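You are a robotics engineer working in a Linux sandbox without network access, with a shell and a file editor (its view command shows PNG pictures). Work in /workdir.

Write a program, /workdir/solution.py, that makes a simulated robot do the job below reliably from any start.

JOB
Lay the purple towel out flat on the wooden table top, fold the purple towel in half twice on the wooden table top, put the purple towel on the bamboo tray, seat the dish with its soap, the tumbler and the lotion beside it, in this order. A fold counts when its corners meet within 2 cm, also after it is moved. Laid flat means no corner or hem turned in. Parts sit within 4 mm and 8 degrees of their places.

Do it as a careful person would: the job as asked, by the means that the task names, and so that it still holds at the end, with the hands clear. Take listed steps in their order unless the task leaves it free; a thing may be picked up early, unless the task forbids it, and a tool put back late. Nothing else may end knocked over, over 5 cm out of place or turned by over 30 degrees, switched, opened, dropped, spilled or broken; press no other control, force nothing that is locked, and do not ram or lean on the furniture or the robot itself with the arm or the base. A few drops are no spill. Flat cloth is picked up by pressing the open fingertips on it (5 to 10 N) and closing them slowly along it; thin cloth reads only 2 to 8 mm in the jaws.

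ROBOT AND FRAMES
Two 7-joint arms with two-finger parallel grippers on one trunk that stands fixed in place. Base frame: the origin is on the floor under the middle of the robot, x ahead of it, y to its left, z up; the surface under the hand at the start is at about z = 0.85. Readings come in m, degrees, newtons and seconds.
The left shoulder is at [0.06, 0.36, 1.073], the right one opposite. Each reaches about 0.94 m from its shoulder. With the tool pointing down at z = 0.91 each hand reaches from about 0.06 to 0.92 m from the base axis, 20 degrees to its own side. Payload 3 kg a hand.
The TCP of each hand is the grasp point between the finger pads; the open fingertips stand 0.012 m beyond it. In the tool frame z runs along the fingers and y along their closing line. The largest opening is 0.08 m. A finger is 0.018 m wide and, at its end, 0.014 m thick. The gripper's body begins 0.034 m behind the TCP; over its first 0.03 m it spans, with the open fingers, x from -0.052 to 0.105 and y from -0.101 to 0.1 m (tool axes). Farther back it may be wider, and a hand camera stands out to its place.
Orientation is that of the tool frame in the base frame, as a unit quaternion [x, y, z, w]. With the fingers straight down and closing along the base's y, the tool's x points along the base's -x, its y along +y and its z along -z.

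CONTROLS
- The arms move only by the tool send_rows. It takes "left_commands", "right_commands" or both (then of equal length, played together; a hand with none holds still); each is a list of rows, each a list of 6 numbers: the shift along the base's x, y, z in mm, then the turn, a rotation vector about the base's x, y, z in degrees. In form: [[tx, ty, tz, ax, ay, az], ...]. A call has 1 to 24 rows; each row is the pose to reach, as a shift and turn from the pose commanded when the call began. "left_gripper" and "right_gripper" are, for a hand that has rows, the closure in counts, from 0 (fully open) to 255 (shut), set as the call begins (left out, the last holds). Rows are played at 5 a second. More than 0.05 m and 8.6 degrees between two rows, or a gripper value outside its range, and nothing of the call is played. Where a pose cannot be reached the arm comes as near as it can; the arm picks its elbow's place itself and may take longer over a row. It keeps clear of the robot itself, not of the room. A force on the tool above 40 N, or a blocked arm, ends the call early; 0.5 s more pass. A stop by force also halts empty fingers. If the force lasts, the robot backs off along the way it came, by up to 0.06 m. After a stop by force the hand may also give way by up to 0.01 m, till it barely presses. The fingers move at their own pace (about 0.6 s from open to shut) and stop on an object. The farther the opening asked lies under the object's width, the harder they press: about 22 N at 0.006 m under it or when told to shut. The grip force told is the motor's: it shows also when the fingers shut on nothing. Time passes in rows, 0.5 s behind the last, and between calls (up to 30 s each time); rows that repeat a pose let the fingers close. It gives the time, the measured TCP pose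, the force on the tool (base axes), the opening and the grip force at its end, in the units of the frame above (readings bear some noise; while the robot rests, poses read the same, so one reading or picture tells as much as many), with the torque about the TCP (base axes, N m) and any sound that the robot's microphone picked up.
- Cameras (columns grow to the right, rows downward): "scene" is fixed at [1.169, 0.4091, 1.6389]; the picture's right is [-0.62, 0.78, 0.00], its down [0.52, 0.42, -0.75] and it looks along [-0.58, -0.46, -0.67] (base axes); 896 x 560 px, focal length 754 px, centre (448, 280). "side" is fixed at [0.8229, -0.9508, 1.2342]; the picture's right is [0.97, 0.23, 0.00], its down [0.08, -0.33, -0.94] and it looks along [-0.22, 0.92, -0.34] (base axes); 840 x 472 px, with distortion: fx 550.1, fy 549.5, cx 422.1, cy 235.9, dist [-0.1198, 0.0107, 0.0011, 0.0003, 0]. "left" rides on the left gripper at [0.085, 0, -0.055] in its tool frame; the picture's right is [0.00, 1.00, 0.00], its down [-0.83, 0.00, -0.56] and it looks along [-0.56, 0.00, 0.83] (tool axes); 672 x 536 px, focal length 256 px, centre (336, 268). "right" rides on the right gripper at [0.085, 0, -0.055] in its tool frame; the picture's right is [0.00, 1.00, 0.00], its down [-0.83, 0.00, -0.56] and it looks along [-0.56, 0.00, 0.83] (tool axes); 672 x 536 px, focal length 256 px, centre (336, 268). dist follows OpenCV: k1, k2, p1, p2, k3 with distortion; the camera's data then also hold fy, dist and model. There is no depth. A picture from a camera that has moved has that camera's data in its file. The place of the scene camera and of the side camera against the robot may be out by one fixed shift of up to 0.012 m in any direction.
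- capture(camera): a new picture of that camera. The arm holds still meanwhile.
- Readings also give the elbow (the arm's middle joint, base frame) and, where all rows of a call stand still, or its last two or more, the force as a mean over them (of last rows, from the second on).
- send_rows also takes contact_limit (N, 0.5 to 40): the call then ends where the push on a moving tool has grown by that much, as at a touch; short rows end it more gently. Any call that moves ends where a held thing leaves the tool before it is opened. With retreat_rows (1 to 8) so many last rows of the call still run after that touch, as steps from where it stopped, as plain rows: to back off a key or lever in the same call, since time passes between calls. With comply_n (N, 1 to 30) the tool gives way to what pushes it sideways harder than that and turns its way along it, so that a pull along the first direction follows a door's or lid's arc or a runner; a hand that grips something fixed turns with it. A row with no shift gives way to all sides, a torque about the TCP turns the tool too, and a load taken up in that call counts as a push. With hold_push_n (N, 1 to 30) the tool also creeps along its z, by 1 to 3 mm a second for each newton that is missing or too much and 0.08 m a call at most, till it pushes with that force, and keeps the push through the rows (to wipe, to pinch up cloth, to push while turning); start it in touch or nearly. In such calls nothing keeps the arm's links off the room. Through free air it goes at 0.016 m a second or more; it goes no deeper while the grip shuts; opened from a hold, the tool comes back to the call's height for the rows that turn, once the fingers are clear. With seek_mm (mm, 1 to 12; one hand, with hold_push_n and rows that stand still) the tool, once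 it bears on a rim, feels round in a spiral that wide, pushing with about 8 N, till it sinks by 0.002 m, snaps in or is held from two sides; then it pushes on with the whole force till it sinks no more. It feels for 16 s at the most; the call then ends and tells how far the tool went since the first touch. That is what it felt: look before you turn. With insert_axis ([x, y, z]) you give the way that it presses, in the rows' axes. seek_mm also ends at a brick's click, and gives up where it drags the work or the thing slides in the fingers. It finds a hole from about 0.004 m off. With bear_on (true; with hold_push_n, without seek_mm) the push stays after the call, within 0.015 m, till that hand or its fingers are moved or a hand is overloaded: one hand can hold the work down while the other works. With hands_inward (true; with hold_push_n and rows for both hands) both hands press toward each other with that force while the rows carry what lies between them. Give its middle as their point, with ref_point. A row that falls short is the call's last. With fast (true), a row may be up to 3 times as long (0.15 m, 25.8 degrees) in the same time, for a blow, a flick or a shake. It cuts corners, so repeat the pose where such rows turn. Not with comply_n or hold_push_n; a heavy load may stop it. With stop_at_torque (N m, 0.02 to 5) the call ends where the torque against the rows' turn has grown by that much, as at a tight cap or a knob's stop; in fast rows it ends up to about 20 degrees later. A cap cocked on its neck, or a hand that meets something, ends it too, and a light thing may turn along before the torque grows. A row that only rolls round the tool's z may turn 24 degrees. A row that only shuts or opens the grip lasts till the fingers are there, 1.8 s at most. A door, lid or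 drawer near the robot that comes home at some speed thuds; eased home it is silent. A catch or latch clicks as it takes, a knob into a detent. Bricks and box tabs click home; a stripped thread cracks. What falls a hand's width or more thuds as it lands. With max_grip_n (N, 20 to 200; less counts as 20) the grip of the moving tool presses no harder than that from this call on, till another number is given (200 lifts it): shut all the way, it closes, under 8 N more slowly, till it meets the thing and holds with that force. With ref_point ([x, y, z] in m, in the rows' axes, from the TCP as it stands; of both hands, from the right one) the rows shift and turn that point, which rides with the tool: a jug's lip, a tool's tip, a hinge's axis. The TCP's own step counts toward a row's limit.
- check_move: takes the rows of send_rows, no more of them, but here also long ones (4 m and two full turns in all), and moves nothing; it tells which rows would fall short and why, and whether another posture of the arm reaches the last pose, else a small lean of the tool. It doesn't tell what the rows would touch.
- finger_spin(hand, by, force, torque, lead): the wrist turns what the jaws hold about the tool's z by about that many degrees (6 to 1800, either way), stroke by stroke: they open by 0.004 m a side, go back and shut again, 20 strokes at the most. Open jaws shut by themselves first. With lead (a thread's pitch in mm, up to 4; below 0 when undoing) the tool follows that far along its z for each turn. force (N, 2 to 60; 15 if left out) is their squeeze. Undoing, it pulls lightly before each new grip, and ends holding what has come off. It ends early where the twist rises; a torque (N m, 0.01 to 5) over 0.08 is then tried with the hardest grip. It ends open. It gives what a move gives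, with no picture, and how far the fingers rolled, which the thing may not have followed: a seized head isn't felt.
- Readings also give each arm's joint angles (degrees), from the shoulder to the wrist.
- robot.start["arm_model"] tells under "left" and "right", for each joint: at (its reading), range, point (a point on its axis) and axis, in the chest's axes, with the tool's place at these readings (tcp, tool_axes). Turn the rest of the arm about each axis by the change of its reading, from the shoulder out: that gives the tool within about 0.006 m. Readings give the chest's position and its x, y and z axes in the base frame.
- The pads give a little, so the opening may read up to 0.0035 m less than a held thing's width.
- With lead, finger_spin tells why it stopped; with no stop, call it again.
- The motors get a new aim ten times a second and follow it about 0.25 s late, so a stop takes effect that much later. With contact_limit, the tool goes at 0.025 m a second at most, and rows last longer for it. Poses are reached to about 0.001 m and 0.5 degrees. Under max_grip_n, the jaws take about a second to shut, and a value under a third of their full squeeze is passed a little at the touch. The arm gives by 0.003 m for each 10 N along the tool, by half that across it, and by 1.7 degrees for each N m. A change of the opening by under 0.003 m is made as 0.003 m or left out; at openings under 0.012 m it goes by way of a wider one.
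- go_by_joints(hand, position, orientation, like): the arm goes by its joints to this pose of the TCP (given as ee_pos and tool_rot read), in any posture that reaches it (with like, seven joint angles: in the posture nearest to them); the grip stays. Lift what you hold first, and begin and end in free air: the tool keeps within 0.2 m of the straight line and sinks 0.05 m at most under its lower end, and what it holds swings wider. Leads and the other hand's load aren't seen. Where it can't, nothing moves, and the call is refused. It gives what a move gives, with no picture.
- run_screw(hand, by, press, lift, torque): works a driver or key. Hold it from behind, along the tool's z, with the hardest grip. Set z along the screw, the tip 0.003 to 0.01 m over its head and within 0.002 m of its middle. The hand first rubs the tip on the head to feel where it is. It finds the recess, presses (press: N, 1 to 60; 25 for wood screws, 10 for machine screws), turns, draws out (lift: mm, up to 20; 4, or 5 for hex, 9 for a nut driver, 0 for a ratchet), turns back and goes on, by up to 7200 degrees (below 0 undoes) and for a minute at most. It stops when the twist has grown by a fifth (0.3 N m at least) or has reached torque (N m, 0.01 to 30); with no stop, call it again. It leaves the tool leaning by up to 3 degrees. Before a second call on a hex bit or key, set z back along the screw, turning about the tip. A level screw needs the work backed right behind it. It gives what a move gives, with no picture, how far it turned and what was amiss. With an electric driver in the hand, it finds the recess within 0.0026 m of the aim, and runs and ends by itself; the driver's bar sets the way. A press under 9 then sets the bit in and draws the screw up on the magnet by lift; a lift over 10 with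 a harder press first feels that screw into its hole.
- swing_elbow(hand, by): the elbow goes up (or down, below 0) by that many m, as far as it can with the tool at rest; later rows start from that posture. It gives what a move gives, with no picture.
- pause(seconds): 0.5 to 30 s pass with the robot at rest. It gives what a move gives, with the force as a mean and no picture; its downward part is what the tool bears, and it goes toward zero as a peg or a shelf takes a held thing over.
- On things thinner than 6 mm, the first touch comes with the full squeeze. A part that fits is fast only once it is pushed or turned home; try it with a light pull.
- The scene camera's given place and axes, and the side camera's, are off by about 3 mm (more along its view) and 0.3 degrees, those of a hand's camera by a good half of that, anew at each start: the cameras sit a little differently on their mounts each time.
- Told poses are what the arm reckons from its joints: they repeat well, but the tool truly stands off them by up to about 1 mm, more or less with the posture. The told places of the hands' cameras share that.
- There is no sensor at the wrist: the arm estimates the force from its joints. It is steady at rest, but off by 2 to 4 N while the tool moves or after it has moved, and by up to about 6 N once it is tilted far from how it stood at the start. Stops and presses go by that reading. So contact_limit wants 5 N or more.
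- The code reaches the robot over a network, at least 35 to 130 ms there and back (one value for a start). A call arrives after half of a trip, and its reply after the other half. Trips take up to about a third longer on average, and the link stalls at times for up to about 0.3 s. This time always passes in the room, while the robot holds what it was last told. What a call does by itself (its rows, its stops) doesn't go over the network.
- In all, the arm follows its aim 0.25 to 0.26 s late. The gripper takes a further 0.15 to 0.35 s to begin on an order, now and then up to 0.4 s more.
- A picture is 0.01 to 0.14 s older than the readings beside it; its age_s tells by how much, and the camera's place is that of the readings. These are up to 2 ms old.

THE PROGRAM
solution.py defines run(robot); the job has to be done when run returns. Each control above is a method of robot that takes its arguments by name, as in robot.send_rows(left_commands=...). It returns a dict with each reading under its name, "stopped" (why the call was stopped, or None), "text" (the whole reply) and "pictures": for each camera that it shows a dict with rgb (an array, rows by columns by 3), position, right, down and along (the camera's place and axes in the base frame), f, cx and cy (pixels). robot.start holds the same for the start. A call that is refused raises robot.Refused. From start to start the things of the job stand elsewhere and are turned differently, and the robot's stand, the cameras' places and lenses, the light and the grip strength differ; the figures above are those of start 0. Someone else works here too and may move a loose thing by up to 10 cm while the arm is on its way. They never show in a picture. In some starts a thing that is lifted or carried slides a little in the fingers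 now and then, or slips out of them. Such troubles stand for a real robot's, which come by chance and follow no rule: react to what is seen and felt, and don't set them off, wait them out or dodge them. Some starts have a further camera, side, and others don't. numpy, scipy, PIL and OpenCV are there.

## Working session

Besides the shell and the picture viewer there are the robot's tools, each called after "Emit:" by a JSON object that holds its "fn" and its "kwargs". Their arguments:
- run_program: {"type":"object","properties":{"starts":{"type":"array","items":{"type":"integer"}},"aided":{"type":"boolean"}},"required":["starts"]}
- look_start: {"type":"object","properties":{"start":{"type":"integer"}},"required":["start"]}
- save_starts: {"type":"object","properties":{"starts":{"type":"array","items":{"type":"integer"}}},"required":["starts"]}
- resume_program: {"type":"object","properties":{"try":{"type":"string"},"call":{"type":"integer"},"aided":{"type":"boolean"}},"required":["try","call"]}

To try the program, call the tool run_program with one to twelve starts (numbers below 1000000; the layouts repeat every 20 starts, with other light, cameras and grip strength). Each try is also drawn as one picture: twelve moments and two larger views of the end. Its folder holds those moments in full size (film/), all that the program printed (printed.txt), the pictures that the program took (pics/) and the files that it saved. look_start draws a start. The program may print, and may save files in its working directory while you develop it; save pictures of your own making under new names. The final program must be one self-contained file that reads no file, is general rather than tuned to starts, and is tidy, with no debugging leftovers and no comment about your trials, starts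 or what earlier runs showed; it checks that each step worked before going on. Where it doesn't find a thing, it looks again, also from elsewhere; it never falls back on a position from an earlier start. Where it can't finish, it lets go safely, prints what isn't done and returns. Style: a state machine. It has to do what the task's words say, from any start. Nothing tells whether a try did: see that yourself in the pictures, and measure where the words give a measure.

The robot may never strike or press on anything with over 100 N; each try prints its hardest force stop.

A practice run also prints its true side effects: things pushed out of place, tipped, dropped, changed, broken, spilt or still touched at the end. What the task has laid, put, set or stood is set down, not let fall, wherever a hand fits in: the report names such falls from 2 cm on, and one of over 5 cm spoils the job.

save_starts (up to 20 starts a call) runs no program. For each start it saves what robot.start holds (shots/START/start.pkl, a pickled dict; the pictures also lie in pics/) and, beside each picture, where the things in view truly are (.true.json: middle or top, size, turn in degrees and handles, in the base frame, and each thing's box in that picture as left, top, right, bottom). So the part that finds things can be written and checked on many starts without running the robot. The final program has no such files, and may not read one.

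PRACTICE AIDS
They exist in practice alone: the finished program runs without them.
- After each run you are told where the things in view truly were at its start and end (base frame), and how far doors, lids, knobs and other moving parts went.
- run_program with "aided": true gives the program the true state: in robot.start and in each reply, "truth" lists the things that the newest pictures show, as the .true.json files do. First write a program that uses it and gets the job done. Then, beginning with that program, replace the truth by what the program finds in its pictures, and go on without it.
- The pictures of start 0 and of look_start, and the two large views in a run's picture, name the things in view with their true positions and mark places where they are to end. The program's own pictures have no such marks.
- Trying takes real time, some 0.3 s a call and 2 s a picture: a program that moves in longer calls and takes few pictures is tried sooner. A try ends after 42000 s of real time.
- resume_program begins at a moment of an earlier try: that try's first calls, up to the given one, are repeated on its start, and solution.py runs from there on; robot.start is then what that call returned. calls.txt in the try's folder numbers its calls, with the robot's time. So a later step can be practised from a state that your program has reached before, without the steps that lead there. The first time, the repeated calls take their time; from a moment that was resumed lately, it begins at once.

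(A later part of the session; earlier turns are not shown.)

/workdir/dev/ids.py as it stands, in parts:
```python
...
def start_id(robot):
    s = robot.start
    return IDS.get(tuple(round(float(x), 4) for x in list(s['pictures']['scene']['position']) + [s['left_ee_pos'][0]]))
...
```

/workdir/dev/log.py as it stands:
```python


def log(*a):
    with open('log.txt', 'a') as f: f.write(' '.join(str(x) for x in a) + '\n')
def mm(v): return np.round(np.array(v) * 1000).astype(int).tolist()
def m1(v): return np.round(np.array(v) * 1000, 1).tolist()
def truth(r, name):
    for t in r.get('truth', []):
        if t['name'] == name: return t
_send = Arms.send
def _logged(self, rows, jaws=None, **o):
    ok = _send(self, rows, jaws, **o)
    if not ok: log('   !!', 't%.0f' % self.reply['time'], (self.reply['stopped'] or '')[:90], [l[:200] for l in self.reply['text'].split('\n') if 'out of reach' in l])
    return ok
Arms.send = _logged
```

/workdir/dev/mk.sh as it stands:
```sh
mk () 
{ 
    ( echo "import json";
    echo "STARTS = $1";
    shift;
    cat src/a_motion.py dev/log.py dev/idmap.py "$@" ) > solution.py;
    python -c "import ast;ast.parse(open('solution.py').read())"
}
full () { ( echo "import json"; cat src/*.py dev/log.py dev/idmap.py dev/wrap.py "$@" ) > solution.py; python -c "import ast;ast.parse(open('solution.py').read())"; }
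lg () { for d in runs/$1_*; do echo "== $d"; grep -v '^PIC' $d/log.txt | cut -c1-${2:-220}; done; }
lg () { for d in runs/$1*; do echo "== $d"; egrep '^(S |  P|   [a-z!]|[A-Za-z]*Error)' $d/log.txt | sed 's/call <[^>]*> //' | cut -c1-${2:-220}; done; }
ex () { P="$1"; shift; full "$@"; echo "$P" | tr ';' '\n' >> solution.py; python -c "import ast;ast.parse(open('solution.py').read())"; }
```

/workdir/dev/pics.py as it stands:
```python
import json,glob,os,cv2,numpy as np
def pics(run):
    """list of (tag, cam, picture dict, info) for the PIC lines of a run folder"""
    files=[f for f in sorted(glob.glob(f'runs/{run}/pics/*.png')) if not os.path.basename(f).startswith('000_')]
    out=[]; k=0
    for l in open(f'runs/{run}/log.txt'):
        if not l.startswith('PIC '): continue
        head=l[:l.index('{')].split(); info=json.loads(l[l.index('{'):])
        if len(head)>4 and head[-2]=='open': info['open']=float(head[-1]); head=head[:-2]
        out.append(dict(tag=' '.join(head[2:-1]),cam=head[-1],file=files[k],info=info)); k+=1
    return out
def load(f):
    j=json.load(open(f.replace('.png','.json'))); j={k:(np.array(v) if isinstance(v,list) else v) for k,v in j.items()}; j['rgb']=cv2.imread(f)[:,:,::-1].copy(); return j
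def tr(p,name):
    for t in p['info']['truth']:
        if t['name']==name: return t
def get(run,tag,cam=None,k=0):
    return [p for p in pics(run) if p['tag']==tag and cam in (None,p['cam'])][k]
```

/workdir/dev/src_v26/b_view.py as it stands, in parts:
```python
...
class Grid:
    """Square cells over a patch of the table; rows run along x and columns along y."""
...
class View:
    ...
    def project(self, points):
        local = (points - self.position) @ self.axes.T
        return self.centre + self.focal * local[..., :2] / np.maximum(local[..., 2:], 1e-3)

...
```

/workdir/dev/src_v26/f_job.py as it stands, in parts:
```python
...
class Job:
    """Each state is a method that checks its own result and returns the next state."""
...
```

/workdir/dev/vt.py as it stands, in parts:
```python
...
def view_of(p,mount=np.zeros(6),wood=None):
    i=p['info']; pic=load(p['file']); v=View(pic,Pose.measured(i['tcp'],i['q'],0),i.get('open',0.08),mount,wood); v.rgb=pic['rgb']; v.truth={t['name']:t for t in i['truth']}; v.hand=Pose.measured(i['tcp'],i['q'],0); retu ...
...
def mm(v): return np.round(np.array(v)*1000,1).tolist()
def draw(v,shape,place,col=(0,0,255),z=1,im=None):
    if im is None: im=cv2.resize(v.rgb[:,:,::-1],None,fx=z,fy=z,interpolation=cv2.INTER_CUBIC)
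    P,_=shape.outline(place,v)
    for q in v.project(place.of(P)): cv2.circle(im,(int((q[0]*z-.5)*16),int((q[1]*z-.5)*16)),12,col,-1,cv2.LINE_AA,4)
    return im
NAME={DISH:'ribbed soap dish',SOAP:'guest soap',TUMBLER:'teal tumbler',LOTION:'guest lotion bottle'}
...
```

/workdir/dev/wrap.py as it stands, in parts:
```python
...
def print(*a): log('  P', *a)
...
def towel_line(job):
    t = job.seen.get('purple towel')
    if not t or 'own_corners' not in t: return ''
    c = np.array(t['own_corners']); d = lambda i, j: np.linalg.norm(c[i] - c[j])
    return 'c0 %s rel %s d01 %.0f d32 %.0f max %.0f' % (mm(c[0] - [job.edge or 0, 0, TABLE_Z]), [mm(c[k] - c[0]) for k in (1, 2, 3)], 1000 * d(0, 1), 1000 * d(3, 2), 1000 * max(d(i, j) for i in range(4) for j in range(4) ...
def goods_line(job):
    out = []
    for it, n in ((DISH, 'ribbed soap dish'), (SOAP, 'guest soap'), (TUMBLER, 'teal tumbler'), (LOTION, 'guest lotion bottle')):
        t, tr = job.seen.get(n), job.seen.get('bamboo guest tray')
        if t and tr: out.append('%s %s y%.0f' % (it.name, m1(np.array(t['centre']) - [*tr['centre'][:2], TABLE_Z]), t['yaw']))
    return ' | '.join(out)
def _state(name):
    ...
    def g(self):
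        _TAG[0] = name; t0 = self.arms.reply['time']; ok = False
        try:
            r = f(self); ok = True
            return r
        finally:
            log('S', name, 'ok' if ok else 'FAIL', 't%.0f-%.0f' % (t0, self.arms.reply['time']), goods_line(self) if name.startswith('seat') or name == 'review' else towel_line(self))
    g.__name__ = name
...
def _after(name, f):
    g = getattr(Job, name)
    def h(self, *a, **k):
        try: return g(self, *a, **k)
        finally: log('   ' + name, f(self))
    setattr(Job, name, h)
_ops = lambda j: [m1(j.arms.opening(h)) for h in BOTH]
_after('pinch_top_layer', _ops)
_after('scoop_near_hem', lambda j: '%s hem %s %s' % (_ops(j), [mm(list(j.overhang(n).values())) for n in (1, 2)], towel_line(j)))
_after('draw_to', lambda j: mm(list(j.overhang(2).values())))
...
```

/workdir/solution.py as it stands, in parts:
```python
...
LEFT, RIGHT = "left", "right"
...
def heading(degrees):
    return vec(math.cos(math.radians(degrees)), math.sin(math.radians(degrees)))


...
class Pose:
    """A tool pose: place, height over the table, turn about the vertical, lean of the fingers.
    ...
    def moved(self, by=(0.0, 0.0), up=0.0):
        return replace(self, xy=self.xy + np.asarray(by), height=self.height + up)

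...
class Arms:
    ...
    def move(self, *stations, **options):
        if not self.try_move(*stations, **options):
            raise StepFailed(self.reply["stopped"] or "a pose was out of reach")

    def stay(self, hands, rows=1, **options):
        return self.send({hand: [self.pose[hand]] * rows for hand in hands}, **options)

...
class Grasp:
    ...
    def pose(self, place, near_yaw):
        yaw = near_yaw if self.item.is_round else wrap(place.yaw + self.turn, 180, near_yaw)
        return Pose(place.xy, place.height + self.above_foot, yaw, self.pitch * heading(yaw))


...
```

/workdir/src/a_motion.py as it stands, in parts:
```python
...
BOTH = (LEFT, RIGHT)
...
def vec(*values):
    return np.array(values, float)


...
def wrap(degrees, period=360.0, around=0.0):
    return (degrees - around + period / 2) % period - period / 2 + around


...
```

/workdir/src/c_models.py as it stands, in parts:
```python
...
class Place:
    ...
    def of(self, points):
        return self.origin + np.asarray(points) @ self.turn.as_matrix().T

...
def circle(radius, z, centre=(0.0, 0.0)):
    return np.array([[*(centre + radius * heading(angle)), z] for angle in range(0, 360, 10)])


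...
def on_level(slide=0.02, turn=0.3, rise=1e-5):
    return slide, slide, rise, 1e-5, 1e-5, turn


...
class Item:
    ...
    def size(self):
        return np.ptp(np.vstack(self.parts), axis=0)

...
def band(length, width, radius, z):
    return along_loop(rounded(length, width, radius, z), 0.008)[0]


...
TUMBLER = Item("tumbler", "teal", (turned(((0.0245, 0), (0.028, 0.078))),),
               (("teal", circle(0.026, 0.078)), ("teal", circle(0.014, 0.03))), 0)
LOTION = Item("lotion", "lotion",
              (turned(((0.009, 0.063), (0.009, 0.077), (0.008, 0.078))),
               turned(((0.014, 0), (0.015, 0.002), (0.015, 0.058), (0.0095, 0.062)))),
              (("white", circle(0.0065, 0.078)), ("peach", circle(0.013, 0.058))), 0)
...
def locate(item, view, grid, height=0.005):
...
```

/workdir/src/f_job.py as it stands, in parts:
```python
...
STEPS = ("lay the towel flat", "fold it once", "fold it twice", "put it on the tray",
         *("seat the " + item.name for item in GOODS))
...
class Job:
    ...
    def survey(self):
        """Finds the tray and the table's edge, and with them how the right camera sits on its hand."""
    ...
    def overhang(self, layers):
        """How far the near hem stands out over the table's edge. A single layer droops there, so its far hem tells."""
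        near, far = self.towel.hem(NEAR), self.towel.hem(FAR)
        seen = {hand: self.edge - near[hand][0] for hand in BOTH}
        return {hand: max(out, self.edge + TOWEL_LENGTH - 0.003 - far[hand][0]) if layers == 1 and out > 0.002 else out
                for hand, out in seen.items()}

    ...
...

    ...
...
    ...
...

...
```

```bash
                   for hand in hem}, jaws=0)
        if min(arms.opening(hand) for hand in hem) < 0.0019 * layers - 0.0003:
            arms.send({hand: [shut[hand].toward(wide[hand], share) for share in (0.4, 0.7, 1)] for hand in hem},
                      jaws=FULL_OPENING)
            arms.move(scooping(before, 0, toe_in), above)
            raise StepFailed("not all layers were caught")

    def take_near_hem(self, layers, height):
        """Brings the near hem over the table's edge and lifts it by its corners. Gives how the hands are toed."""
        for _ in range(4):
            out = self.overhang(layers)
            if all(-0.006 < out[hand] - OVERHANG < 0.009 for hand in BOTH) and abs(out[LEFT] - out[RIGHT]) < 0.01:
                break
            self.draw_to(OVERHANG, layers)
            self.see_from_both_sides(0.12, self.towel.centre[1], layers)
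        else:
            raise StepFailed("the hem could not be brought over the table's edge")
        hem = self.towel.hem(NEAR)
        # Close before its shoulder the left arm can only lean the hand with the wrist turned aside.
        toe_in = TOE_LEFT_OUT if layers == 1 and stretch(LEFT, hem[LEFT]) < 0.34 else TOE_IN
        self.scoop(hem, toe_in, layers)

        def holding(x, height, lean):
            places = {hand: vec(self.edge + x, self.arms.pose[hand].xy[1]) for hand in BOTH}
            return abreast(places, height, AHEAD, lean, toe_in)

        self.arms.move(holding(0.012, 0.075, 25), holding(0.02, height + 0.02, 0), holding(0.06, height, 0), step=0.02)
        self.check_held(BOTH)
        return toe_in

    def check_held(self, hands):
        if min(self.arms.opening(hand) for hand in hands) < 0.001:
            raise StepFailed("the towel slipped out of a hand")

    def let_hem_down(self, hands, ahead):
        """Opens the jaws and strokes the upright hem flat."""
        arms = self.arms
        arms.stay(hands, jaws=0.04)
        arms.move(arms.raised(hands, 0.003, 0.04 * ahead), step=0.02)
        arms.move(arms.raised(hands, 0.06, 0.005 * ahead))

    def fold_over(self, length, layers):
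        """Takes the near hem, draws the towel within easy reach and lays that hem on the far one."""
        arms, edge = self.arms, self.edge
        toe_in = self.take_near_hem(layers, length / 2)
        y, middle = self.towel.meeting_point(NEAR, layers)[0][1], self.towel.centre[1]
        beside = {hand: arms.pose[hand].xy[1] - y + 0.002 * SIDE[hand] for hand in BOTH}
        behind = {hand: out + 0.006 for hand, out in self.overhang(layers).items()}
        ahead_of_hands = Grid(vec(edge + 0.11, middle - 0.22), vec(edge + 0.4, middle + 0.22), 0.001)
        lying = towel_outline([self.look(hand) for hand in BOTH], ahead_of_hands, layers * LAYER)
        if not lying:
            raise StepFailed("the far hem is not in view")
        far, ahead = lying.meeting_point(FAR, layers)

        def holding(short, height):
            places = {hand: far + beside[hand] * left_of(ahead) - (behind[hand] + short) * ahead for hand in BOTH}
            return abreast(places, height, ahead, 0, toe_in)

        low = FINGERTIP + 0.002 + 0.012 * layers
        arms.move(holding(0.046, low + 0.047), holding(0, low), step=0.015)
        self.check_held(BOTH)
        self.let_hem_down(BOTH, ahead)
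        self.see_from_both_sides(far[0] - edge - length / 4, middle, 2 * layers)

    def lay_out(self):
        """Lets the held towel hang beyond the table's edge and draws it onto the top."""
        arms = self.arms
        half_gap = np.linalg.norm(arms.pose[LEFT].xy - arms.pose[RIGHT].xy) / 2

        def holding(x, height):
            return abreast(pair(self.edge + x, self.lane, half_gap), height)

        arms.move(arms.raised(BOTH, 0.14), holding(0.06, 0.37), holding(-0.04, 0.37), step=0.035)
        arms.move(holding(-0.04, 0.31), step=0.03, dwell=1)
        self.check_held(BOTH)
        end = holding(0.35, 0.022)
        for hand, pose in end.items():
            roll = math.radians(abs(pose.lean[0]))
            end[hand] = pose.at(max(pose.height, 0.016 + 0.102 * math.sin(roll) - 0.034 * math.cos(roll)))
        arms.try_move(holding(0.06, 0.28), end, step=0.03)

    # ------------------------------------------------------------ the towel

    def size_up(self):
        """Looks at what has become of the towel and picks the step that fits its shape."""
        y = np.clip(self.towel.centre[1] if self.towel else self.lane, self.lane - 0.1, self.lane + 0.12)
        self.see_from_both_sides(0.16, y, 1)
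        towel = self.towel
        if "fold it twice" not in self.todo and towel.area < 0.36 * TOWEL_AREA:
            return self.draw_packet if towel.centre[1] > self.near_lane - 0.12 else self.check_bay
        if "fold it once" not in self.todo and towel.measures(TOWEL_LENGTH / 2, TOWEL_WIDTH, 0.03, True):
            return self.turn_strip if towel.size[0] < towel.size[1] else self.fold_twice
        self.todo = STEPS
        return self.check_flat if towel.area > 0.7 * TOWEL_AREA else self.bring_towel

    def see_bundle(self):
        """The free hem on top of the bundle, from its right corner to its left."""
        middle = self.towel.centre if self.towel else vec(self.edge + 0.15, self.lane + 0.2)
        self.arms.move({RIGHT: Pose(vec(self.edge + 0.11, min(self.lane, middle[1]) - 0.22), 0.18, 90)})
        for _ in range(2):
            back = max(0.0, self.towel.size[0] / 2 - 0.07) if self.towel else 0.0
            view, = self.see_towel({LEFT: Pose(middle + [0.04 - back, 0], 0.17)}, 0.02)
            if np.linalg.norm(self.towel.centre - middle) < 0.04:
                break
            middle = self.towel.centre
        hem = top_hem(view, self.towel, 0.024)
        return self.towel.corners[1:3] if hem is None else hem[[0, -1]]

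    def bring_towel(self):
        """Slides the bundle within reach of both hands."""
        right, left = self.hem = self.see_bundle()
        if stretch(RIGHT, right) > 0.77 or stretch(LEFT, left) > 0.77:
            ahead = -left_of(unit(left - right))
            start = {LEFT: Pose((right + left) / 2 - 0.025 * ahead, 0.025, bearing(ahead))}
            self.hover(start, 0.04, 0.02)
            self.slide(reachable(start), [{LEFT: Pose(vec(self.edge + 0.12, self.lane + 0.05), 0)}], 0.04)
            self.towel = self.towel.moved(self.arms.pose[LEFT].xy - start[LEFT].xy)
            self.hem = self.see_bundle()
        return self.spread_towel

    def spread_towel(self):
        """Takes the top hem by its corners and lays the towel out."""
        arms = self.arms
        right, left = self.hem
        along = unit(left - right)
        ahead = -left_of(along)
        spots = {LEFT: left - 0.024 * along - 0.029 * ahead, RIGHT: right + 0.022 * along - 0.023 * ahead}
        grips = abreast(spots, 0.016, ahead)
        self.hover(grips, 0.03, 0.016)
        self.pinch_top_layer(grips, 0.03)
        self.lay_out()
        low = [hand for hand in BOTH if arms.pose[hand].height < 0.025 and abs(arms.pose[hand].lean[0]) < 12]
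        if low:
            self.unpinch(low, 0.032)
        arms.stay(BOTH, jaws=0.035)
        arms.move(arms.raised(BOTH, 0.06, (-0.02, 0)))
        self.smoothed = False
        return self.check_flat

    def check_flat(self):
        """Flat means full size, all of it on the table, and the same corners seen from both sides."""
        views = self.see_from_both_sides(0.18, self.lane, 1)
        towel = self.towel
        share = towel.area / TOWEL_AREA
        if share < 0.7:
            raise StepFailed("the towel did not open")
        if towel.corners[:, 0].min() < self.edge:
            self.draw_to(-0.035, 1)
            return self.check_flat
        if share > 0.91 and towel.measures(TOWEL_LENGTH, TOWEL_WIDTH, 0.025) and not towel.stands_up(views, LAYER):
            self.done("lay the towel flat")
            return self.fold_once
        return self.turn_over if self.smoothed else self.smooth_towel

    def smooth_towel(self):
        """Drawing the towel back pulls out rucks at its far corners."""
        self.draw_to(-0.008, 1)
        self.smoothed = True
        return self.check_flat

    def turn_over(self):
        """Lays the towel out anew, held by its near hem."""
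        self.take_near_hem(1, 0.16)
        self.lay_out()
        self.let_hem_down(BOTH, AHEAD)
        self.smoothed = False
        return self.check_flat

    def fold_once(self):
        self.fold_over(TOWEL_LENGTH, 1)
        if not self.towel.measures(TOWEL_LENGTH / 2, TOWEL_WIDTH, 0.02):
            raise StepFailed("the first fold is not even")
        self.done("fold it once")
        return self.turn_strip

    def turn_strip(self):
        """Turns the strip so that one of its ends stands out over the table's edge."""
        edge, y = self.edge, self.near_lane
        start = {LEFT: Pose(self.towel.centre, 2 * LAYER, bearing(self.towel.ahead))}
        self.arms.move({**at_height(start, 0.085), RIGHT: Pose(vec(edge + 0.11, self.lane - 0.33), 0.18, 90)})
        self.hover(start, FULL_OPENING, 2 * LAYER)
        pivot, end = vec(edge + 0.195, y + 0.07), vec(edge + TOWEL_WIDTH / 2 - OVERHANG - 0.002, y)
        way = [Pose(pivot, 0, -25), Pose(pivot, 0, -65), Pose(end + [0.04, 0], 0, -92), Pose(end, 0, -92)]
        self.slide(start, [{LEFT: pose} for pose in way], FULL_OPENING)
        self.see_from_both_sides(0.12, y, 2)
        if not self.towel.measures(TOWEL_WIDTH, TOWEL_LENGTH / 2, 0.035):
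            raise StepFailed("the strip did not turn")
        return self.fold_twice

    def fold_twice(self):
        self.fold_over(TOWEL_WIDTH, 2)
        if not self.towel.measures(TOWEL_WIDTH / 2, TOWEL_LENGTH / 2, 0.025):
            raise StepFailed("the second fold is not even")
        self.done("fold it twice")
        return self.draw_packet

    def draw_packet(self):
        """Slides the packet back till its fold stands out over the table's edge."""
        edge, y = self.edge, self.near_lane
        start = {RIGHT: Pose(self.towel.centre, 4 * LAYER + 0.004, bearing(self.towel.ahead))}
        self.arms.move({LEFT: Pose(vec(edge + 0.16, y + 0.28), 0.17, -90), **at_height(start, 0.1)})
        self.hover(start, FULL_OPENING, 3 * LAYER)
        end = Pose(vec(edge + self.towel.size[0] / 2 - PACKET_OVERHANG, y), 0)
        self.slide(start, [{RIGHT: end}], FULL_OPENING)
        self.see_towel({RIGHT: Pose(vec(edge + 0.04, y), 0.15, 45)}, 3 * LAYER)
        arrived = all(abs(out - PACKET_OVERHANG) < 0.012 for out in self.overhang(4).values())
        return self.carry_towel if arrived else self.draw_packet

    def over_bay(self, y, height, lean=0):
        """The right hand over the tray's bay, this far to the left of its middle, fingers leaning to the right."""
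        xy = self.tray.of([*(Tray.BAY + [0, y]), 0])[:2]
        return reachable({RIGHT: Pose(xy, height, self.tray.yaw, lean * heading(self.tray.yaw - 90))})

    def carry_towel(self):
        """Takes the packet by its fold, lets it hang, and lays it into the bay with its open end first."""
        arms, edge, over_bay = self.arms, self.edge, self.over_bay
        x, y = np.mean(list(self.towel.hem(NEAR).values()), axis=0)
        self.scoop({RIGHT: vec(x, y)}, NO_TOE, 4)
        arms.move({RIGHT: Pose(vec(edge + 0.03, y), 0.08, 90, 30 * AHEAD)},
                  {RIGHT: Pose(vec(edge + 0.09, y), 0.18, 90)}, step=0.02)
        arms.move(reachable({RIGHT: Pose(vec(edge + 0.24, y - 0.08), 0.185, 40)}), over_bay(-0.08, 0.18), step=0.03)
        self.check_held([RIGHT])
        self.find_tray(self.look(RIGHT))
        arms.move(over_bay(-0.08, 0.15), over_bay(-0.03, 0.12, 12), over_bay(0.02, 0.07, 20), over_bay(0.034, 0.052, 20),
                  step=0.015)
        arms.stay([RIGHT], jaws=0.05)
        arms.move(over_bay(0.07, 0.062, 20), over_bay(0.08, 0.12, 5), step=0.02)
        return self.check_bay

    def check_bay(self):
        view, = self.see_towel(self.over_bay(0, 0.17), 4 * LAYER)
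        self.find_tray(view)
        local = self.tray.turn.inv().apply(lift(self.towel.border, 0) - self.tray.origin)[:, :2] - Tray.BAY
        off_centre = np.linalg.norm(local.min(axis=0) + local.max(axis=0)) / 2
        if np.all(abs(local) < Tray.BAY_SIZE / 2 + 0.005) and off_centre < 0.015:
            self.done("put it on the tray")
            return self.find_item
        return self.centre_packet

    def centre_packet(self):
        start = reachable({RIGHT: Pose(self.towel.centre, 0.035, self.tray.yaw)})
        self.hover(start, FULL_OPENING, 4 * LAYER)
        self.slide(start, [self.over_bay(0, 0)], FULL_OPENING)
        return self.check_bay

    # ------------------------------------------------------------ handling the goods

    @property
    def item(self):
        """The one that is next to be seated."""
        return GOODS[-len(self.todo)]

    def seat_of(self, item):
        if item is SOAP:
            dish = self.places.get(DISH)
            xy = dish.xy if dish and self.is_seated(DISH, dish) else self.seat_of(DISH).xy
            return Place.upright(xy, Tray.FLOOR + 0.009, self.tray.yaw)
        spot = {DISH: Tray.DISH_SEAT, TUMBLER: Tray.TUMBLER_SEAT, LOTION: Tray.LOTION_SEAT}[item]
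        return Place.upright(self.tray.of([*spot, 0])[:2], Tray.FLOOR, self.tray.yaw)

    def is_seated(self, item, place):
        seat = self.seat_of(item)
        square = item.is_round or abs(wrap(place.yaw - seat.yaw, 180)) < 6
        return np.linalg.norm(place.xy - seat.xy) < 0.004 and abs(place.height - seat.height) < 0.004 and square

    def blocks(self, but=()):
        others = [Block.around(item, place) for item, place in self.places.items() if item not in but]
        return tray_blocks(self.tray) + others

    def go_over(self, pose, height, **options):
        """Takes the right hand there without going below that height."""
        over = [at_height({RIGHT: end}, height) for end in (self.arms.pose[RIGHT], pose) if end.height < height - 0.005]
        self.arms.move(*over, reachable({RIGHT: pose}), **options)

    def take(self, grasp):
        """Grips the item and notes its place in the tool's axes."""
        arms, item = self.arms, grasp.item
        place = self.places[item]
        pose = grasp.pose(place, grasp.pick_yaw)
        over = max(place.height + item.size[2] + 0.03, pose.height + 0.045)
        self.go_over(pose.at(over), 0.12, jaws=grasp.width + 0.02)
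        view = self.look(RIGHT)
        place, met, _ = fit(item, place, [view], item.slack(0.005, 0.1, 0.002), (5, 3, 2))
        if met < 0.5 or met < 0.8 and item.likeness(view, place.origin[None], place.yaw)[0] < 0.1:
            raise StepFailed(f"the {item.name} is no longer there")
        place = fit(item, place, [view, self.overview], item.slack(0.003, 0.05, 0.002), (3, 2))[0]
        pose = grasp.pose(place, grasp.pick_yaw)
        arms.move(at_height({RIGHT: pose}, place.height + item.size[2] + 0.02), jaws=grasp.width + APPROACH_GAP + 0.003)
        arms.try_move({RIGHT: pose}, step=0.02, contact_limit=8)
        if arms.pose[RIGHT].height > pose.height + 0.003:
            self.failed_grasps.append(grasp)
            raise StepFailed(f"the hand met something over the {item.name}")
        arms.stay([RIGHT], 2, jaws=0)
        if abs(arms.opening(RIGHT) - grasp.width + 0.001) > 0.004:
            raise StepFailed(f"the jaws did not close on the {item.name}")
        del self.places[item]
        self.grasp = grasp
        self.note_held(Place.upright(place.xy, place.height, arms.pose[RIGHT].yaw) if item.is_round else place)

    def note_held(self, place):
        """The jaws centre what they hold, so only its place along the pads is taken from the picture."""
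        pose = self.arms.pose[RIGHT]
        inward = pose.rotation.inv()
        self.held = Place(inward.apply(place.origin - pose.point) * [1, 0, 1], inward * place.turn)

    def holding(self):
        pose = self.arms.pose[RIGHT]
        return Place(in_hand(pose, self.held.origin), pose.rotation * self.held.turn)

    def pose_for(self, place, near_yaw):
        """The tool's pose that brings what it holds to this place."""
        turn = place.turn * self.held.turn.inv()
        return Pose.measured(place.origin - turn.apply(self.held.origin), turn.as_quat(), near_yaw)

    def carry_to(self, pose):
        """Carries the held item there, as low as the things on the way allow."""
        load = np.vstack([hand_points(self.grasp.width), self.held.of(np.vstack(self.grasp.item.parts))])
        height = passing_height(self.arms.pose[RIGHT].moved(up=0.02), pose, load, self.blocks())
        self.go_over(pose, height, step=0.03)

    def lower_to(self, goal):
        """Lowers the held item till it stands; True if it got all the way down."""
        self.arms.try_move({RIGHT: goal.moved(up=-0.004)}, step=0.004, contact_limit=5)
        return self.arms.pose[RIGHT].height < goal.height + 0.003

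    def release(self):
        arms = self.arms
        arms.stay([RIGHT], jaws=self.grasp.width + RELEASE_GAP)
        arms.move(arms.raised([RIGHT], 0.03), at_height({RIGHT: arms.pose[RIGHT]}, 0.125), step=0.03)

    # ------------------------------------------------------------ the goods

    def find_item(self):
        """Looks over both trays, and from other places too if the next item isn't seen standing."""
        item, y = self.item, self.tray.xy[1]
        grid = Grid(vec(self.edge, y - 0.35), vec(self.edge + 0.42, y + 0.36), 0.003)
        for shape in (item, TOPPLED.get(item)):
            self.places.pop(shape, None)
        views = []
        for x, beside, height in ((0.13, -0.06, 0.22), (0.12, 0.14, 0.28), (0.22, -0.16, 0.26)):
            self.go_over(Pose(vec(self.edge + x, y + beside), height), 0.13, jaws=FULL_OPENING)
            self.overview = self.look(RIGHT)
            views.append(self.overview)
            self.find_tray(self.overview)
            for other in GOODS[GOODS.index(item):]:
                score, place = locate(other, self.overview, grid)
                if place:
                    self.places[other] = place
            if item in self.places:
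                return self.check_seat if self.is_seated(item, self.places[item]) else self.take_item
        if item in TOPPLED:
            (score, place), self.overview = max(((locate(TOPPLED[item], view, grid), view) for view in views),
                                                key=lambda found: found[0][0])
            if place:
                self.places[TOPPLED[item]] = place
                return self.stand_up
        raise StepFailed(f"the {item.name} is not to be seen")

    def stand_up(self):
        """A toppled item is first laid on the bare table. There it is taken aslant and swung upright."""
        arms, item = self.arms, TOPPLED[self.item]
        place, spot = self.places[item], Place.upright((self.edge + 0.13, self.tray.xy[1] + 0.25), 0, 130)
        if np.linalg.norm(place.xy - spot.xy) > 0.03 or abs(wrap(place.yaw - spot.yaw)) > 20:
            self.take(plan_grasp(item, place, spot, self.blocks([item]), self.failed_grasps))
            goal = self.pose_for(spot, 40)
            self.carry_to(goal.moved(up=0.015))
            self.lower_to(goal)
            self.release()
            return self.find_item
        self.take(replace(grasps_of(item)[0], pitch=20, pick_yaw=spot.yaw))
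        upright = spot.turn * Rotation.from_euler("y", 90, degrees=True)
        goal = self.pose_for(Place(spot.origin - upright.apply([TOPPLED_GRIP, 0, item.size[2] / 2]), upright), spot.yaw)
        arms.move(arms.raised([RIGHT], 0.06), {RIGHT: goal.moved(up=0.03)}, {RIGHT: goal.moved(up=0.012)}, step=0.03)
        self.lower_to(goal)
        arms.stay([RIGHT], 2, jaws=self.grasp.width + 0.02)
        back = goal.moved(0.05 * heading(spot.yaw), 0.02)
        arms.move({RIGHT: back}, reachable({RIGHT: Pose(back.xy, 0.16, spot.yaw)}), step=0.03)
        return self.find_item

    def take_item(self):
        item = self.item
        blocks = self.blocks((item, DISH) if item is SOAP else (item,))
        self.take(plan_grasp(item, self.places[item], self.seat_of(item), blocks, self.failed_grasps))
        return self.put_item

    def put_item(self):
        """Looks at the seat and at the item in the jaws, and lowers it; if it lands on the rim, again."""
        arms, item, grasp = self.arms, self.item, self.grasp
        rim = {DISH: 0.006, SOAP: 0.009, TUMBLER: 0.008, LOTION: 0.014}[item]
        self.carry_to(grasp.pose(self.seat_of(item), grasp.seat_yaw).moved(up=rim + 0.008))
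        for attempt in range(4):
            if abs(arms.opening(RIGHT) - grasp.width) > 0.006:
                raise StepFailed(f"the {item.name} slipped out")
            view = self.look(RIGHT)
            self.tray = fit(TRAY, self.tray, [view], on_level(0.003, 0.01), (4, 3, 2))[0]
            seen, met = held_place(item, view, self.holding())
            if met > 0.55 and (np.linalg.norm(seen.origin - self.holding().origin) > 0.003 or attempt):
                self.note_held(seen)
            seat, yaw = self.seat_of(item), self.holding().yaw
            yaw = yaw if item.is_round else wrap(seat.yaw, 180, yaw)
            goal = self.pose_for(Place.upright(seat.xy, seat.height, yaw), arms.pose[RIGHT].yaw)
            arms.move({RIGHT: goal.moved(up=rim + 0.003)}, dwell=1)
            if not self.lower_to(goal) and item in (DISH, TUMBLER) and attempt:
                arms.stay([RIGHT], 3, hold_push_n=8, seek_mm=4, insert_axis=[0, 0, -1])
            if arms.pose[RIGHT].height < goal.height + 0.003:
                break
            arms.move({RIGHT: goal.moved(up=rim + 0.008)})
        else:
            self.lower_to(goal)
        self.release()
        return self.check_seat

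    def check_seat(self):
        item, yaw = self.item, self.arms.pose[RIGHT].yaw
        self.go_over(Pose(self.seat_of(item).xy + 0.04 * heading(yaw), 0.135, yaw), 0.12, jaws=FULL_OPENING)
        view = self.look(RIGHT)
        self.find_tray(view)
        place, met, _ = fit(item, self.seat_of(item), [view], item.slack(0.004, 0.1, 0.0005), (4, 3, 2))
        if met < 0.45 or not self.is_seated(item, place):
            raise StepFailed(f"the {item.name} does not sit in its place")
        self.places[item] = place
        self.done("seat the " + item.name)
        return self.find_item if self.todo else self.review

    def review(self):
        """A last look: what was put in place must still be there."""
        self.go_over(Pose(self.tray.xy - [0.03, 0.03], 0.2), 0.13)
        view = self.look(RIGHT)
        self.find_tray(view)
        for item in (SOAP, TUMBLER, LOTION):
            seat = self.seat_of(item)
            if item.likeness(view, seat.origin[None], seat.yaw)[0] < 0.1:
                self.todo = STEPS[STEPS.index("seat the " + item.name):]
                return self.find_item
        return None


def run(robot):
    job = Job(robot)
    job.run(job.survey)
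E
python - <<'E'
p='src/a_motion.py'; s=open(p).read()
s=s.replace('''def spare_reach(hand, pose):''','''def farthest_x(hand, y):
    """How far ahead the hand can press on the table with its fingers nearly upright."""
    return SHOULDER[hand][0] + math.sqrt(0.82 ** 2 - (y - SHOULDER[hand][1]) ** 2)


def spare_reach(hand, pose):''')
open(p,'w').write(s)

p='src/d_towel.py'; s=open(p).read()
s=s.replace("TOWEL_LENGTH, TOWEL_WIDTH = 0.36, 0.3\n","TOWEL_LENGTH, TOWEL_WIDTH = 0.36, 0.3\nTOWEL_AREA = TOWEL_LENGTH * TOWEL_WIDTH\n")
s=s.replace('''    def shifted(self, by):
        """The border, moved outward by this much."""''','''    def moved(self, by):
        return replace(self, border=self.border + by)

    def widened(self, by):
        """The border, moved outward by this much."""''').replace("self.shifted(","self.widened(")
open(p,'w').write(s)

p='src/c_models.py'; s=open(p).read()
s=s.replace('''    marks: tuple
    is_round: bool

    @property
    def size(self):
        return np.ptp(np.vstack(self.parts), axis=0)
''','''    marks: tuple
    period: int  # The turn after which it looks the same; 0 if it is round.

    @property
    def is_round(self):
        return self.period == 0

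    @property
    def size(self):
        return np.ptp(np.vstack(self.parts), axis=0)

    def slack(self, slide, turn, rise):
        return on_level(slide, 1e-5 if self.is_round else turn, rise)
''')
s=s.replace("yaws = [0] if self.is_round else list(range(0, 180, 15))","yaws = list(range(0, self.period, 15)) or [0]")
s=s.replace("0.002, 0.018)),), False)","0.002, 0.018)),), 180)").replace("0.006, 0.024))), False)","0.006, 0.024))), 180)").replace("circle(0.014, 0.03))), True)","circle(0.014, 0.03))), 0)").replace("circle(0.013, 0.058))), True)","circle(0.013, 0.058))), 0)")
old=s[s.index("GOODS = (DISH"):s.index("def held_place")]
new='''GOODS = (DISH, SOAP, TUMBLER, LOTION)
TOPPLED_GRIP = 0.05


def toppled(item, marks):
    """The item on its side, its foot toward x and the point where it is gripped over the origin."""
    parts = tuple(np.c_[TOPPLED_GRIP - part[:, 2], part[:, 1], part[:, 0] + item.size[0] / 2] for part in item.parts)
    return Item("toppled " + item.name, item.material, parts[::-1], marks, 360)


TOPPLED = {TUMBLER: toppled(TUMBLER, (("teal", band(0.07, 0.044, 0.004, 0.038) + [0.011, 0, 0]),)),
           LOTION: toppled(LOTION, (("lotion", band(0.05, 0.022, 0.004, 0.022) + [0.02, 0, 0]),
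                                    ("peach", band(0.04, 0.012, 0.004, 0.027) + [0.02, 0, 0]),
                                    ("white", circle(0.004, 0.022, (-0.02, 0)))))}


def locate(item, view, grid, height=0.005):
    """How sure it is, and where the item is in this view or None."""
    best = (0.3, None)
    for guess in item.search(view, grid, height):
        place, met, _ = fit(item, guess, [view], item.slack(0.01, 0.2, 0.002))
        score = met * math.sqrt(item.likeness(view, place.origin[None], place.yaw)[0])
        if score > best[0]:
            best = (score, place)
    return best


'''
s=s.replace(old,new); open(p,'w').write(s)

p='src/e_plan.py'; s=open(p).read()
s=s.replace('''        return Block(Place.upright(place.xy, 0, place.yaw), item.size[:2], place.height + item.size[2], item.is_round)''','''        return Block(Place.upright(place.xy, 0, place.yaw), item.size[:2], place.height + item.size[2], item.is_round)''')
s=s.replace('''          Grasp(LOTION, 0.057, 0.03), Grasp(LOTION, 0.0765, 0.018))
APPROACH_GAP, RELEASE_GAP = 0.012, 0.008
''','''          Grasp(LOTION, 0.057, 0.03), Grasp(LOTION, 0.0765, 0.018),
          Grasp(TOPPLED[TUMBLER], 0.036, 0.054), Grasp(TOPPLED[LOTION], 0.018, 0.03))
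APPROACH_GAP, RELEASE_GAP = 0.012, 0.008


def grasps_of(item):
    return [grasp for grasp in GRASPS if grasp.item is item]
''')
s=s.replace('''    choices = enumerate(grasp for grasp in GRASPS if grasp.item is item)
    for (rank, grasp), pitch in itertools.product(choices, (0''','''    for (rank, grasp), pitch in itertools.product(enumerate(grasps_of(item)), (0''')
open(p,'w').write(s)
E
sed -n '/^def goods_line/,$p' dev/wrap.py | cut -c1-400 | grep -n "for _n"; grep -c . runs/026_start107/log.txt; grep -v '^PIC' runs/026_start107/log.txt | tail -12 | cut -c1-220; grep "lotion" runs/026_start107/log.txt | grep '^PIC' | tail -4 | cut -c1-60
```

```text
18:for _n in [n for n in dir(Job) if n in ('survey', 'bring_towel', 'spread_towel', 'fold_once', 'turn_strip', 'fold_twice', 'swing_packet', 'carry_towel', 'review', 'size_up', 'check_flat', 'smooth_towel', 'turn_over', 'check_bay', 'centre_packet') or n.startswith('seat_') and n != 'seat_of']: _state(_n)
101
S seat_lotion FAIL t228-242 dish [-67.0, -107.0, 15.0] y90 | soap [-66.0, -107.0, 27.0] y-90 | tumbler [20.0, -107.0, 45.0] y-86 | lotion [-205.0, -164.0, 44.0] y-87
  P seat_lotion: stopped in row 4 (right hand): the held thing left the tool; the commanded pose is now the measured one
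S seat_lotion FAIL t244-252 dish [-67.0, -107.0, 15.0] y90 | soap [-66.0, -107.0, 27.0] y-90 | tumbler [20.0, -107.0, 45.0] y-86 | lotion [-203.0, -222.0, 18.0] y48
  P seat_lotion: the lotion is not to be seen standing
S seat_lotion FAIL t254-259 dish [-67.0, -107.0, 15.0] y90 | soap [-66.0, -107.0, 27.0] y-90 | tumbler [20.0, -107.0, 45.0] y-86 | lotion [-203.0, -222.0, 18.0] y48
  P seat_lotion: the lotion is not to be seen standing
S seat_lotion FAIL t261-268 dish [-67.0, -107.0, 15.0] y90 | soap [-66.0, -107.0, 27.0] y-90 | tumbler [20.0, -107.0, 45.0] y-86 | lotion [-203.0, -222.0, 18.0] y48
  P seat_lotion: the lotion is not to be seen standing
S seat_lotion FAIL t270-275 dish [-67.0, -107.0, 15.0] y90 | soap [-66.0, -107.0, 27.0] y-90 | tumbler [20.0, -107.0, 45.0] y-86 | lotion [-203.0, -222.0, 18.0] y48
  P seat_lotion: the lotion is not to be seen standing
  P Not done: seat the lotion
cpu 10
PIC 55 seat_lotion right open 0.0797 {"tcp": [0.6444, -0.479
PIC 56 seat_lotion right open 0.0797 {"tcp": [0.5549, -0.378
PIC 57 seat_lotion right open 0.0797 {"tcp": [0.5151, -0.287
PIC 58 seat_lotion right open 0.0797 {"tcp": [0.6451, -0.479
```

```bash
cd /workdir; python - <<'E'
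p='dev/wrap.py'; s=open(p).read()
import re
a=s.index("for _n in [n for n in dir(Job)"); b=s.index("\n",a)
s=s[:a]+"GOODS_STATES = ('find_item', 'stand_up', 'take_item', 'put_item', 'check_seat', 'review')\nfor _n in ('survey', 'bring_towel', 'spread_towel', 'fold_once', 'turn_strip', 'fold_twice', 'draw_packet', 'carry_towel', 'size_up', 'check_flat', 'smooth_towel', 'turn_over', 'check_bay', 'centre_packet') + GOODS_STATES: _state(_n)"+s[b:]
s=s.replace("goods_line(self) if name.startswith('seat') or name == 'review' else towel_line(self))","goods_line(self) if name in GOODS_STATES else towel_line(self), 'J', *[np.round(self.arms.reply[h + '_joint angles']).astype(int).tolist() for h in BOTH])")
s=s.replace("_after('scoop_near_hem', lambda j: '%s hem %s %s' % (_ops(j), [mm(list(j.overhang(n).values())) for n in (1, 2)], towel_line(j)))","_after('scoop', lambda j: '%s hem %s %s J %s' % (_ops(j), [mm(list(j.overhang(n).values())) for n in (1, 2)], towel_line(j), [np.round(j.arms.reply[h + '_joint angles']).astype(int).tolist() for h in BOTH]))")
a=s.index("def run(robot):")
s=s[:a]+'''def run(robot):
    job = Job(robot); log('start', start_id(robot))
    try: job.run(job.survey)
    except Exception: log(traceback.format_exc())
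    log('cpu %.0f' % _time.process_time())
'''
open(p,'w').write(s)
E
cat > dev/t_lie.py <<'E'
import sys; sys.path.insert(0,'dev')
from vt import *
import time
run=sys.argv[1]; P=pics(run); wood=view_of(P[0]).wood; ims=[]
for p in P[int(sys.argv[2]):int(sys.argv[3])]:
    if p['cam']!='right': continue
    v=view_of(p,np.array(p['info']['mount']),wood); t=v.truth.get('bamboo guest tray')
    if not t: continue
    x,y=t['centre'][:2]; g=Grid(vec(x-.29,y-.35),vec(x+.13,y+.36),.003); o=[]
    for it in (TUMBLER,LOTION):
        t0=time.time(); s1,p1=locate(it,v,g); s2,p2=locate(TOPPLED[it],v,g); tt=v.truth.get(NAME[it])
        o.append('%s h%s stand %.2f lie %.2f %s'%(it.name,tt and round((tt['centre'][2]-.85)*1e3),s1,s2,p2 and tt and (mm(p2.of([.011,0,it.size[0]/2])-tt['centre']),round(p2.yaw))))
        if p2 and it is LOTION and len(ims)<3:
            im=draw(v,TOPPLED[it],p2,z=4); c=(v.project(p2.origin)*4).astype(int); ims.append(cv2.getRectSubPix(im,(380,380),(float(c[0]),float(c[1]))))
    print(p['tag'],' | '.join(o),'%.1fs'%(time.time()-t0))
if ims: cv2.imwrite('/tmp/s.png',np.hstack(ims))
E
python dev/t_lie.py 026_start107 43 49
```

```text
seat_tumbler tumbler h45 stand 0.95 lie 0.30 None | lotion h44 stand 0.30 lie 0.30 None 0.3s
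seat_lotion tumbler h45 stand 0.49 lie 0.36 ([29.0, -4.0, -11.9], 0) | lotion h44 stand 0.46 lie 0.30 None 0.8s
seat_lotion tumbler h45 stand 0.30 lie 0.30 None | lotion h44 stand 0.64 lie 0.30 None 0.9s
seat_lotion tumbler h45 stand 0.53 lie 0.43 ([28.8, -4.0, -11.8], 0) | lotion h18 stand 0.30 lie 0.30 None 1.0s
seat_lotion tumbler h45 stand 0.47 lie 0.48 ([20.7, -9.7, -11.6], -15) | lotion h18 stand 0.30 lie 0.30 None 0.9s
seat_lotion tumbler h45 stand 0.73 lie 0.36 ([11.7, 6.1, -12.5], -177) | lotion h18 stand 0.30 lie 0.30 None 0.7s
```

```bash
cd /workdir; cat > /tmp/l.py <<'E'
import sys; sys.path.insert(0,'dev')
from vt import *
run='026_start107'; P=pics(run); wood=view_of(P[0]).wood; rows=[]
for p in P[46:49]:
    v=view_of(p,np.array(p['info']['mount']),wood); tt=v.truth[NAME[LOTION]]; print(tt)
    c=v.project(np.array(tt['centre'])); 
    f=lambda im:cv2.resize(cv2.getRectSubPix(im,(90,90),(float(c[0]),float(c[1]))),None,fx=3,fy=3,interpolation=cv2.INTER_CUBIC)
    rows.append(np.hstack([f(v.rgb[:,:,::-1].copy())]+[f(cv2.cvtColor((v.looks[k]*255).astype(np.uint8),cv2.COLOR_GRAY2BGR)) for k in ('lotion','peach','white')]))
cv2.imwrite('/tmp/s.png',np.vstack(rows))
E
python /tmp/l.py | head -1
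```

```text
{'name': 'guest lotion bottle', 'centre': [0.512, -0.542, 0.868], 'size': [0.03, 0.03, 0.078], 'yaw': 48.0, 'tilt': 101, 'foot_top_z': [0.843, 0.892]}
```

View /tmp/s.png

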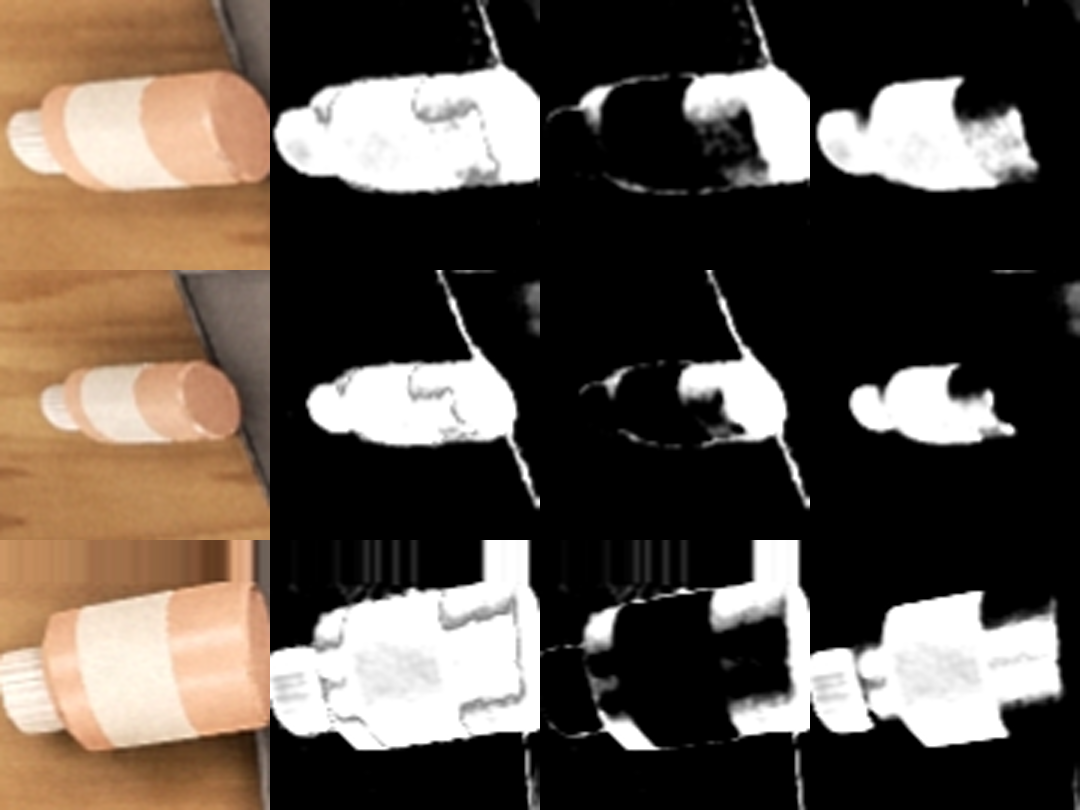

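```bash
cd /workdir; python - <<'E'
p='src/c_models.py'; s=open(p).read()
s=s.replace('''                                    ("peach", band(0.04, 0.012, 0.004, 0.027) + [0.02, 0, 0]),
                                    ("white", circle(0.004, 0.022, (-0.02, 0)))))}''','''                                    ("white", circle(0.004, 0.018, (-0.02, 0)))))}''')
s=s.replace('''        return on_level(slide, 1e-5 if self.is_round else turn, rise)
''','''        """How freely a fit may move it. A toppled item may rest on a rim with one end."""
        return slide, slide, rise, 1e-5, 0.15 if self.period == 360 else 1e-5, 1e-5 if self.is_round else turn
''')
s=s.replace("band(0.05, 0.022, 0.004, 0.022)","band(0.05, 0.024, 0.004, 0.018)")
open(p,'w').write(s)
E
python dev/t_lie.py 026_start107 43 52
```

```text
seat_tumbler tumbler h45 stand 0.95 lie 0.30 None | lotion h44 stand 0.30 lie 0.30 None 0.4s
seat_lotion tumbler h45 stand 0.49 lie 0.52 ([22.7, -3.5, -10.3], 1) | lotion h44 stand 0.46 lie 0.44 ([301.9, -189.3, -25.2], -88) 0.9s
seat_lotion tumbler h45 stand 0.30 lie 0.30 None | lotion h44 stand 0.64 lie 0.34 ([-85.7, -50.3, -26.6], -97) 0.9s
seat_lotion tumbler h45 stand 0.53 lie 0.46 ([22.2, -3.8, -10.3], 1) | lotion h18 stand 0.30 lie 0.86 ([0.1, 3.2, 3.5], 95) 0.9s
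seat_lotion tumbler h45 stand 0.47 lie 0.57 ([22.2, -7.9, -11.9], -21) | lotion h18 stand 0.30 lie 0.84 ([-0.2, 3.7, 3.6], 95) 0.8s
seat_lotion tumbler h45 stand 0.73 lie 0.39 ([19.5, 6.6, -14.7], -1) | lotion h18 stand 0.30 lie 0.80 ([1.1, 1.1, 4.0], 95) 0.7s
seat_lotion tumbler h45 stand 0.51 lie 0.45 ([22.5, -3.4, -11.3], -20) | lotion h18 stand 0.30 lie 0.88 ([0.3, 3.2, 3.6], 95) 0.9s
seat_lotion tumbler h45 stand 0.43 lie 0.44 ([28.0, -11.0, -11.5], 156) | lotion h18 stand 0.30 lie 0.82 ([0.3, 3.8, 3.8], 95) 1.0s
seat_lotion tumbler h45 stand 0.69 lie 0.35 ([20.5, 5.5, -15.0], 21) | lotion h18 stand 0.30 lie 0.83 ([1.2, 1.7, 2.7], 95) 0.6s
```

```bash
cd /workdir; python - <<'E'
p='src/f_job.py'; s=open(p).read()
s=s.replace('''            if place:
                self.places[TOPPLED[item]] = place''','''            if score > 0.6:
                self.places[TOPPLED[item]] = place''')
s=s.replace('''                score, place = locate(other, self.overview, grid)
''','''                place = locate(other, self.overview, grid)[1]
''')
open(p,'w').write(s)
E
cat > dev/t2.py <<'E'

def topple(job, item, way, yaw):
    a = job.arms
    job.todo = STEPS[STEPS.index('seat the ' + item.name):]
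    job.find_item(); job.take_item(); p = a.pose[RIGHT]
    q = Pose(p.xy + vec(*way), p.height + .05, yaw)
    a.move({RIGHT: p.moved(up=.09)}, {RIGHT: q.moved(up=.04)}, {RIGHT: replace(q, lean=-50 * heading(yaw), height=p.height)})
    a.stay([RIGHT], 3, jaws=.08); a.move({RIGHT: replace(q, height=.16)})
    job.run(job.find_item)
def run(robot):
    job = Job(robot); s = start_id(robot); log('start', s)
    try:
        T = {0: (LOTION, (0, -.1), 0), 2: (LOTION, (.17, .12), 90), 5: (TUMBLER, (0, -.16), 60), 8: (LOTION, (0, -.08), 150), 17: (TUMBLER, (.03, .34), 0)}
        if s in T:
            job.survey(); topple(job, *T[s])
        else:
            Job.find_item = lambda self: None
            job.run(job.survey)
    except Exception: log(traceback.format_exc())
E
source dev/mk.sh; full dev/t2.py; python - <<'E'
import ast,builtins
src=open('/workdir/solution.py').read(); t=ast.parse(src)
g={}; exec(src,g)
names={n.id for n in ast.walk(t) if isinstance(n,ast.Name) and isinstance(n.ctx,ast.Load)}
stored={n.id for n in ast.walk(t) if isinstance(n,ast.Name) and not isinstance(n.ctx,ast.Load)}|{a.arg for n in ast.walk(t) if isinstance(n,ast.arguments) for a in n.args+n.kwonlyargs+[x for x in (n.vararg,n.kwarg) if x]}|{n.name for n in ast.walk(t) if isinstance(n,(ast.FunctionDef,ast.ExceptHandler))}
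print(names-stored-set(g)-set(dir(builtins)))
attrs={n.attr for n in ast.walk(t) if isinstance(n,ast.Attribute) and isinstance(n.value,ast.Name) and n.value.id in('self','arms')}
known={n.name for n in ast.walk(t) if isinstance(n,ast.FunctionDef)}|{n.attr for n in ast.walk(t) if isinstance(n,ast.Attribute) and isinstance(n.ctx,ast.Store)}|stored
print(attrs-known)
E
```

```text
set()
set()
```

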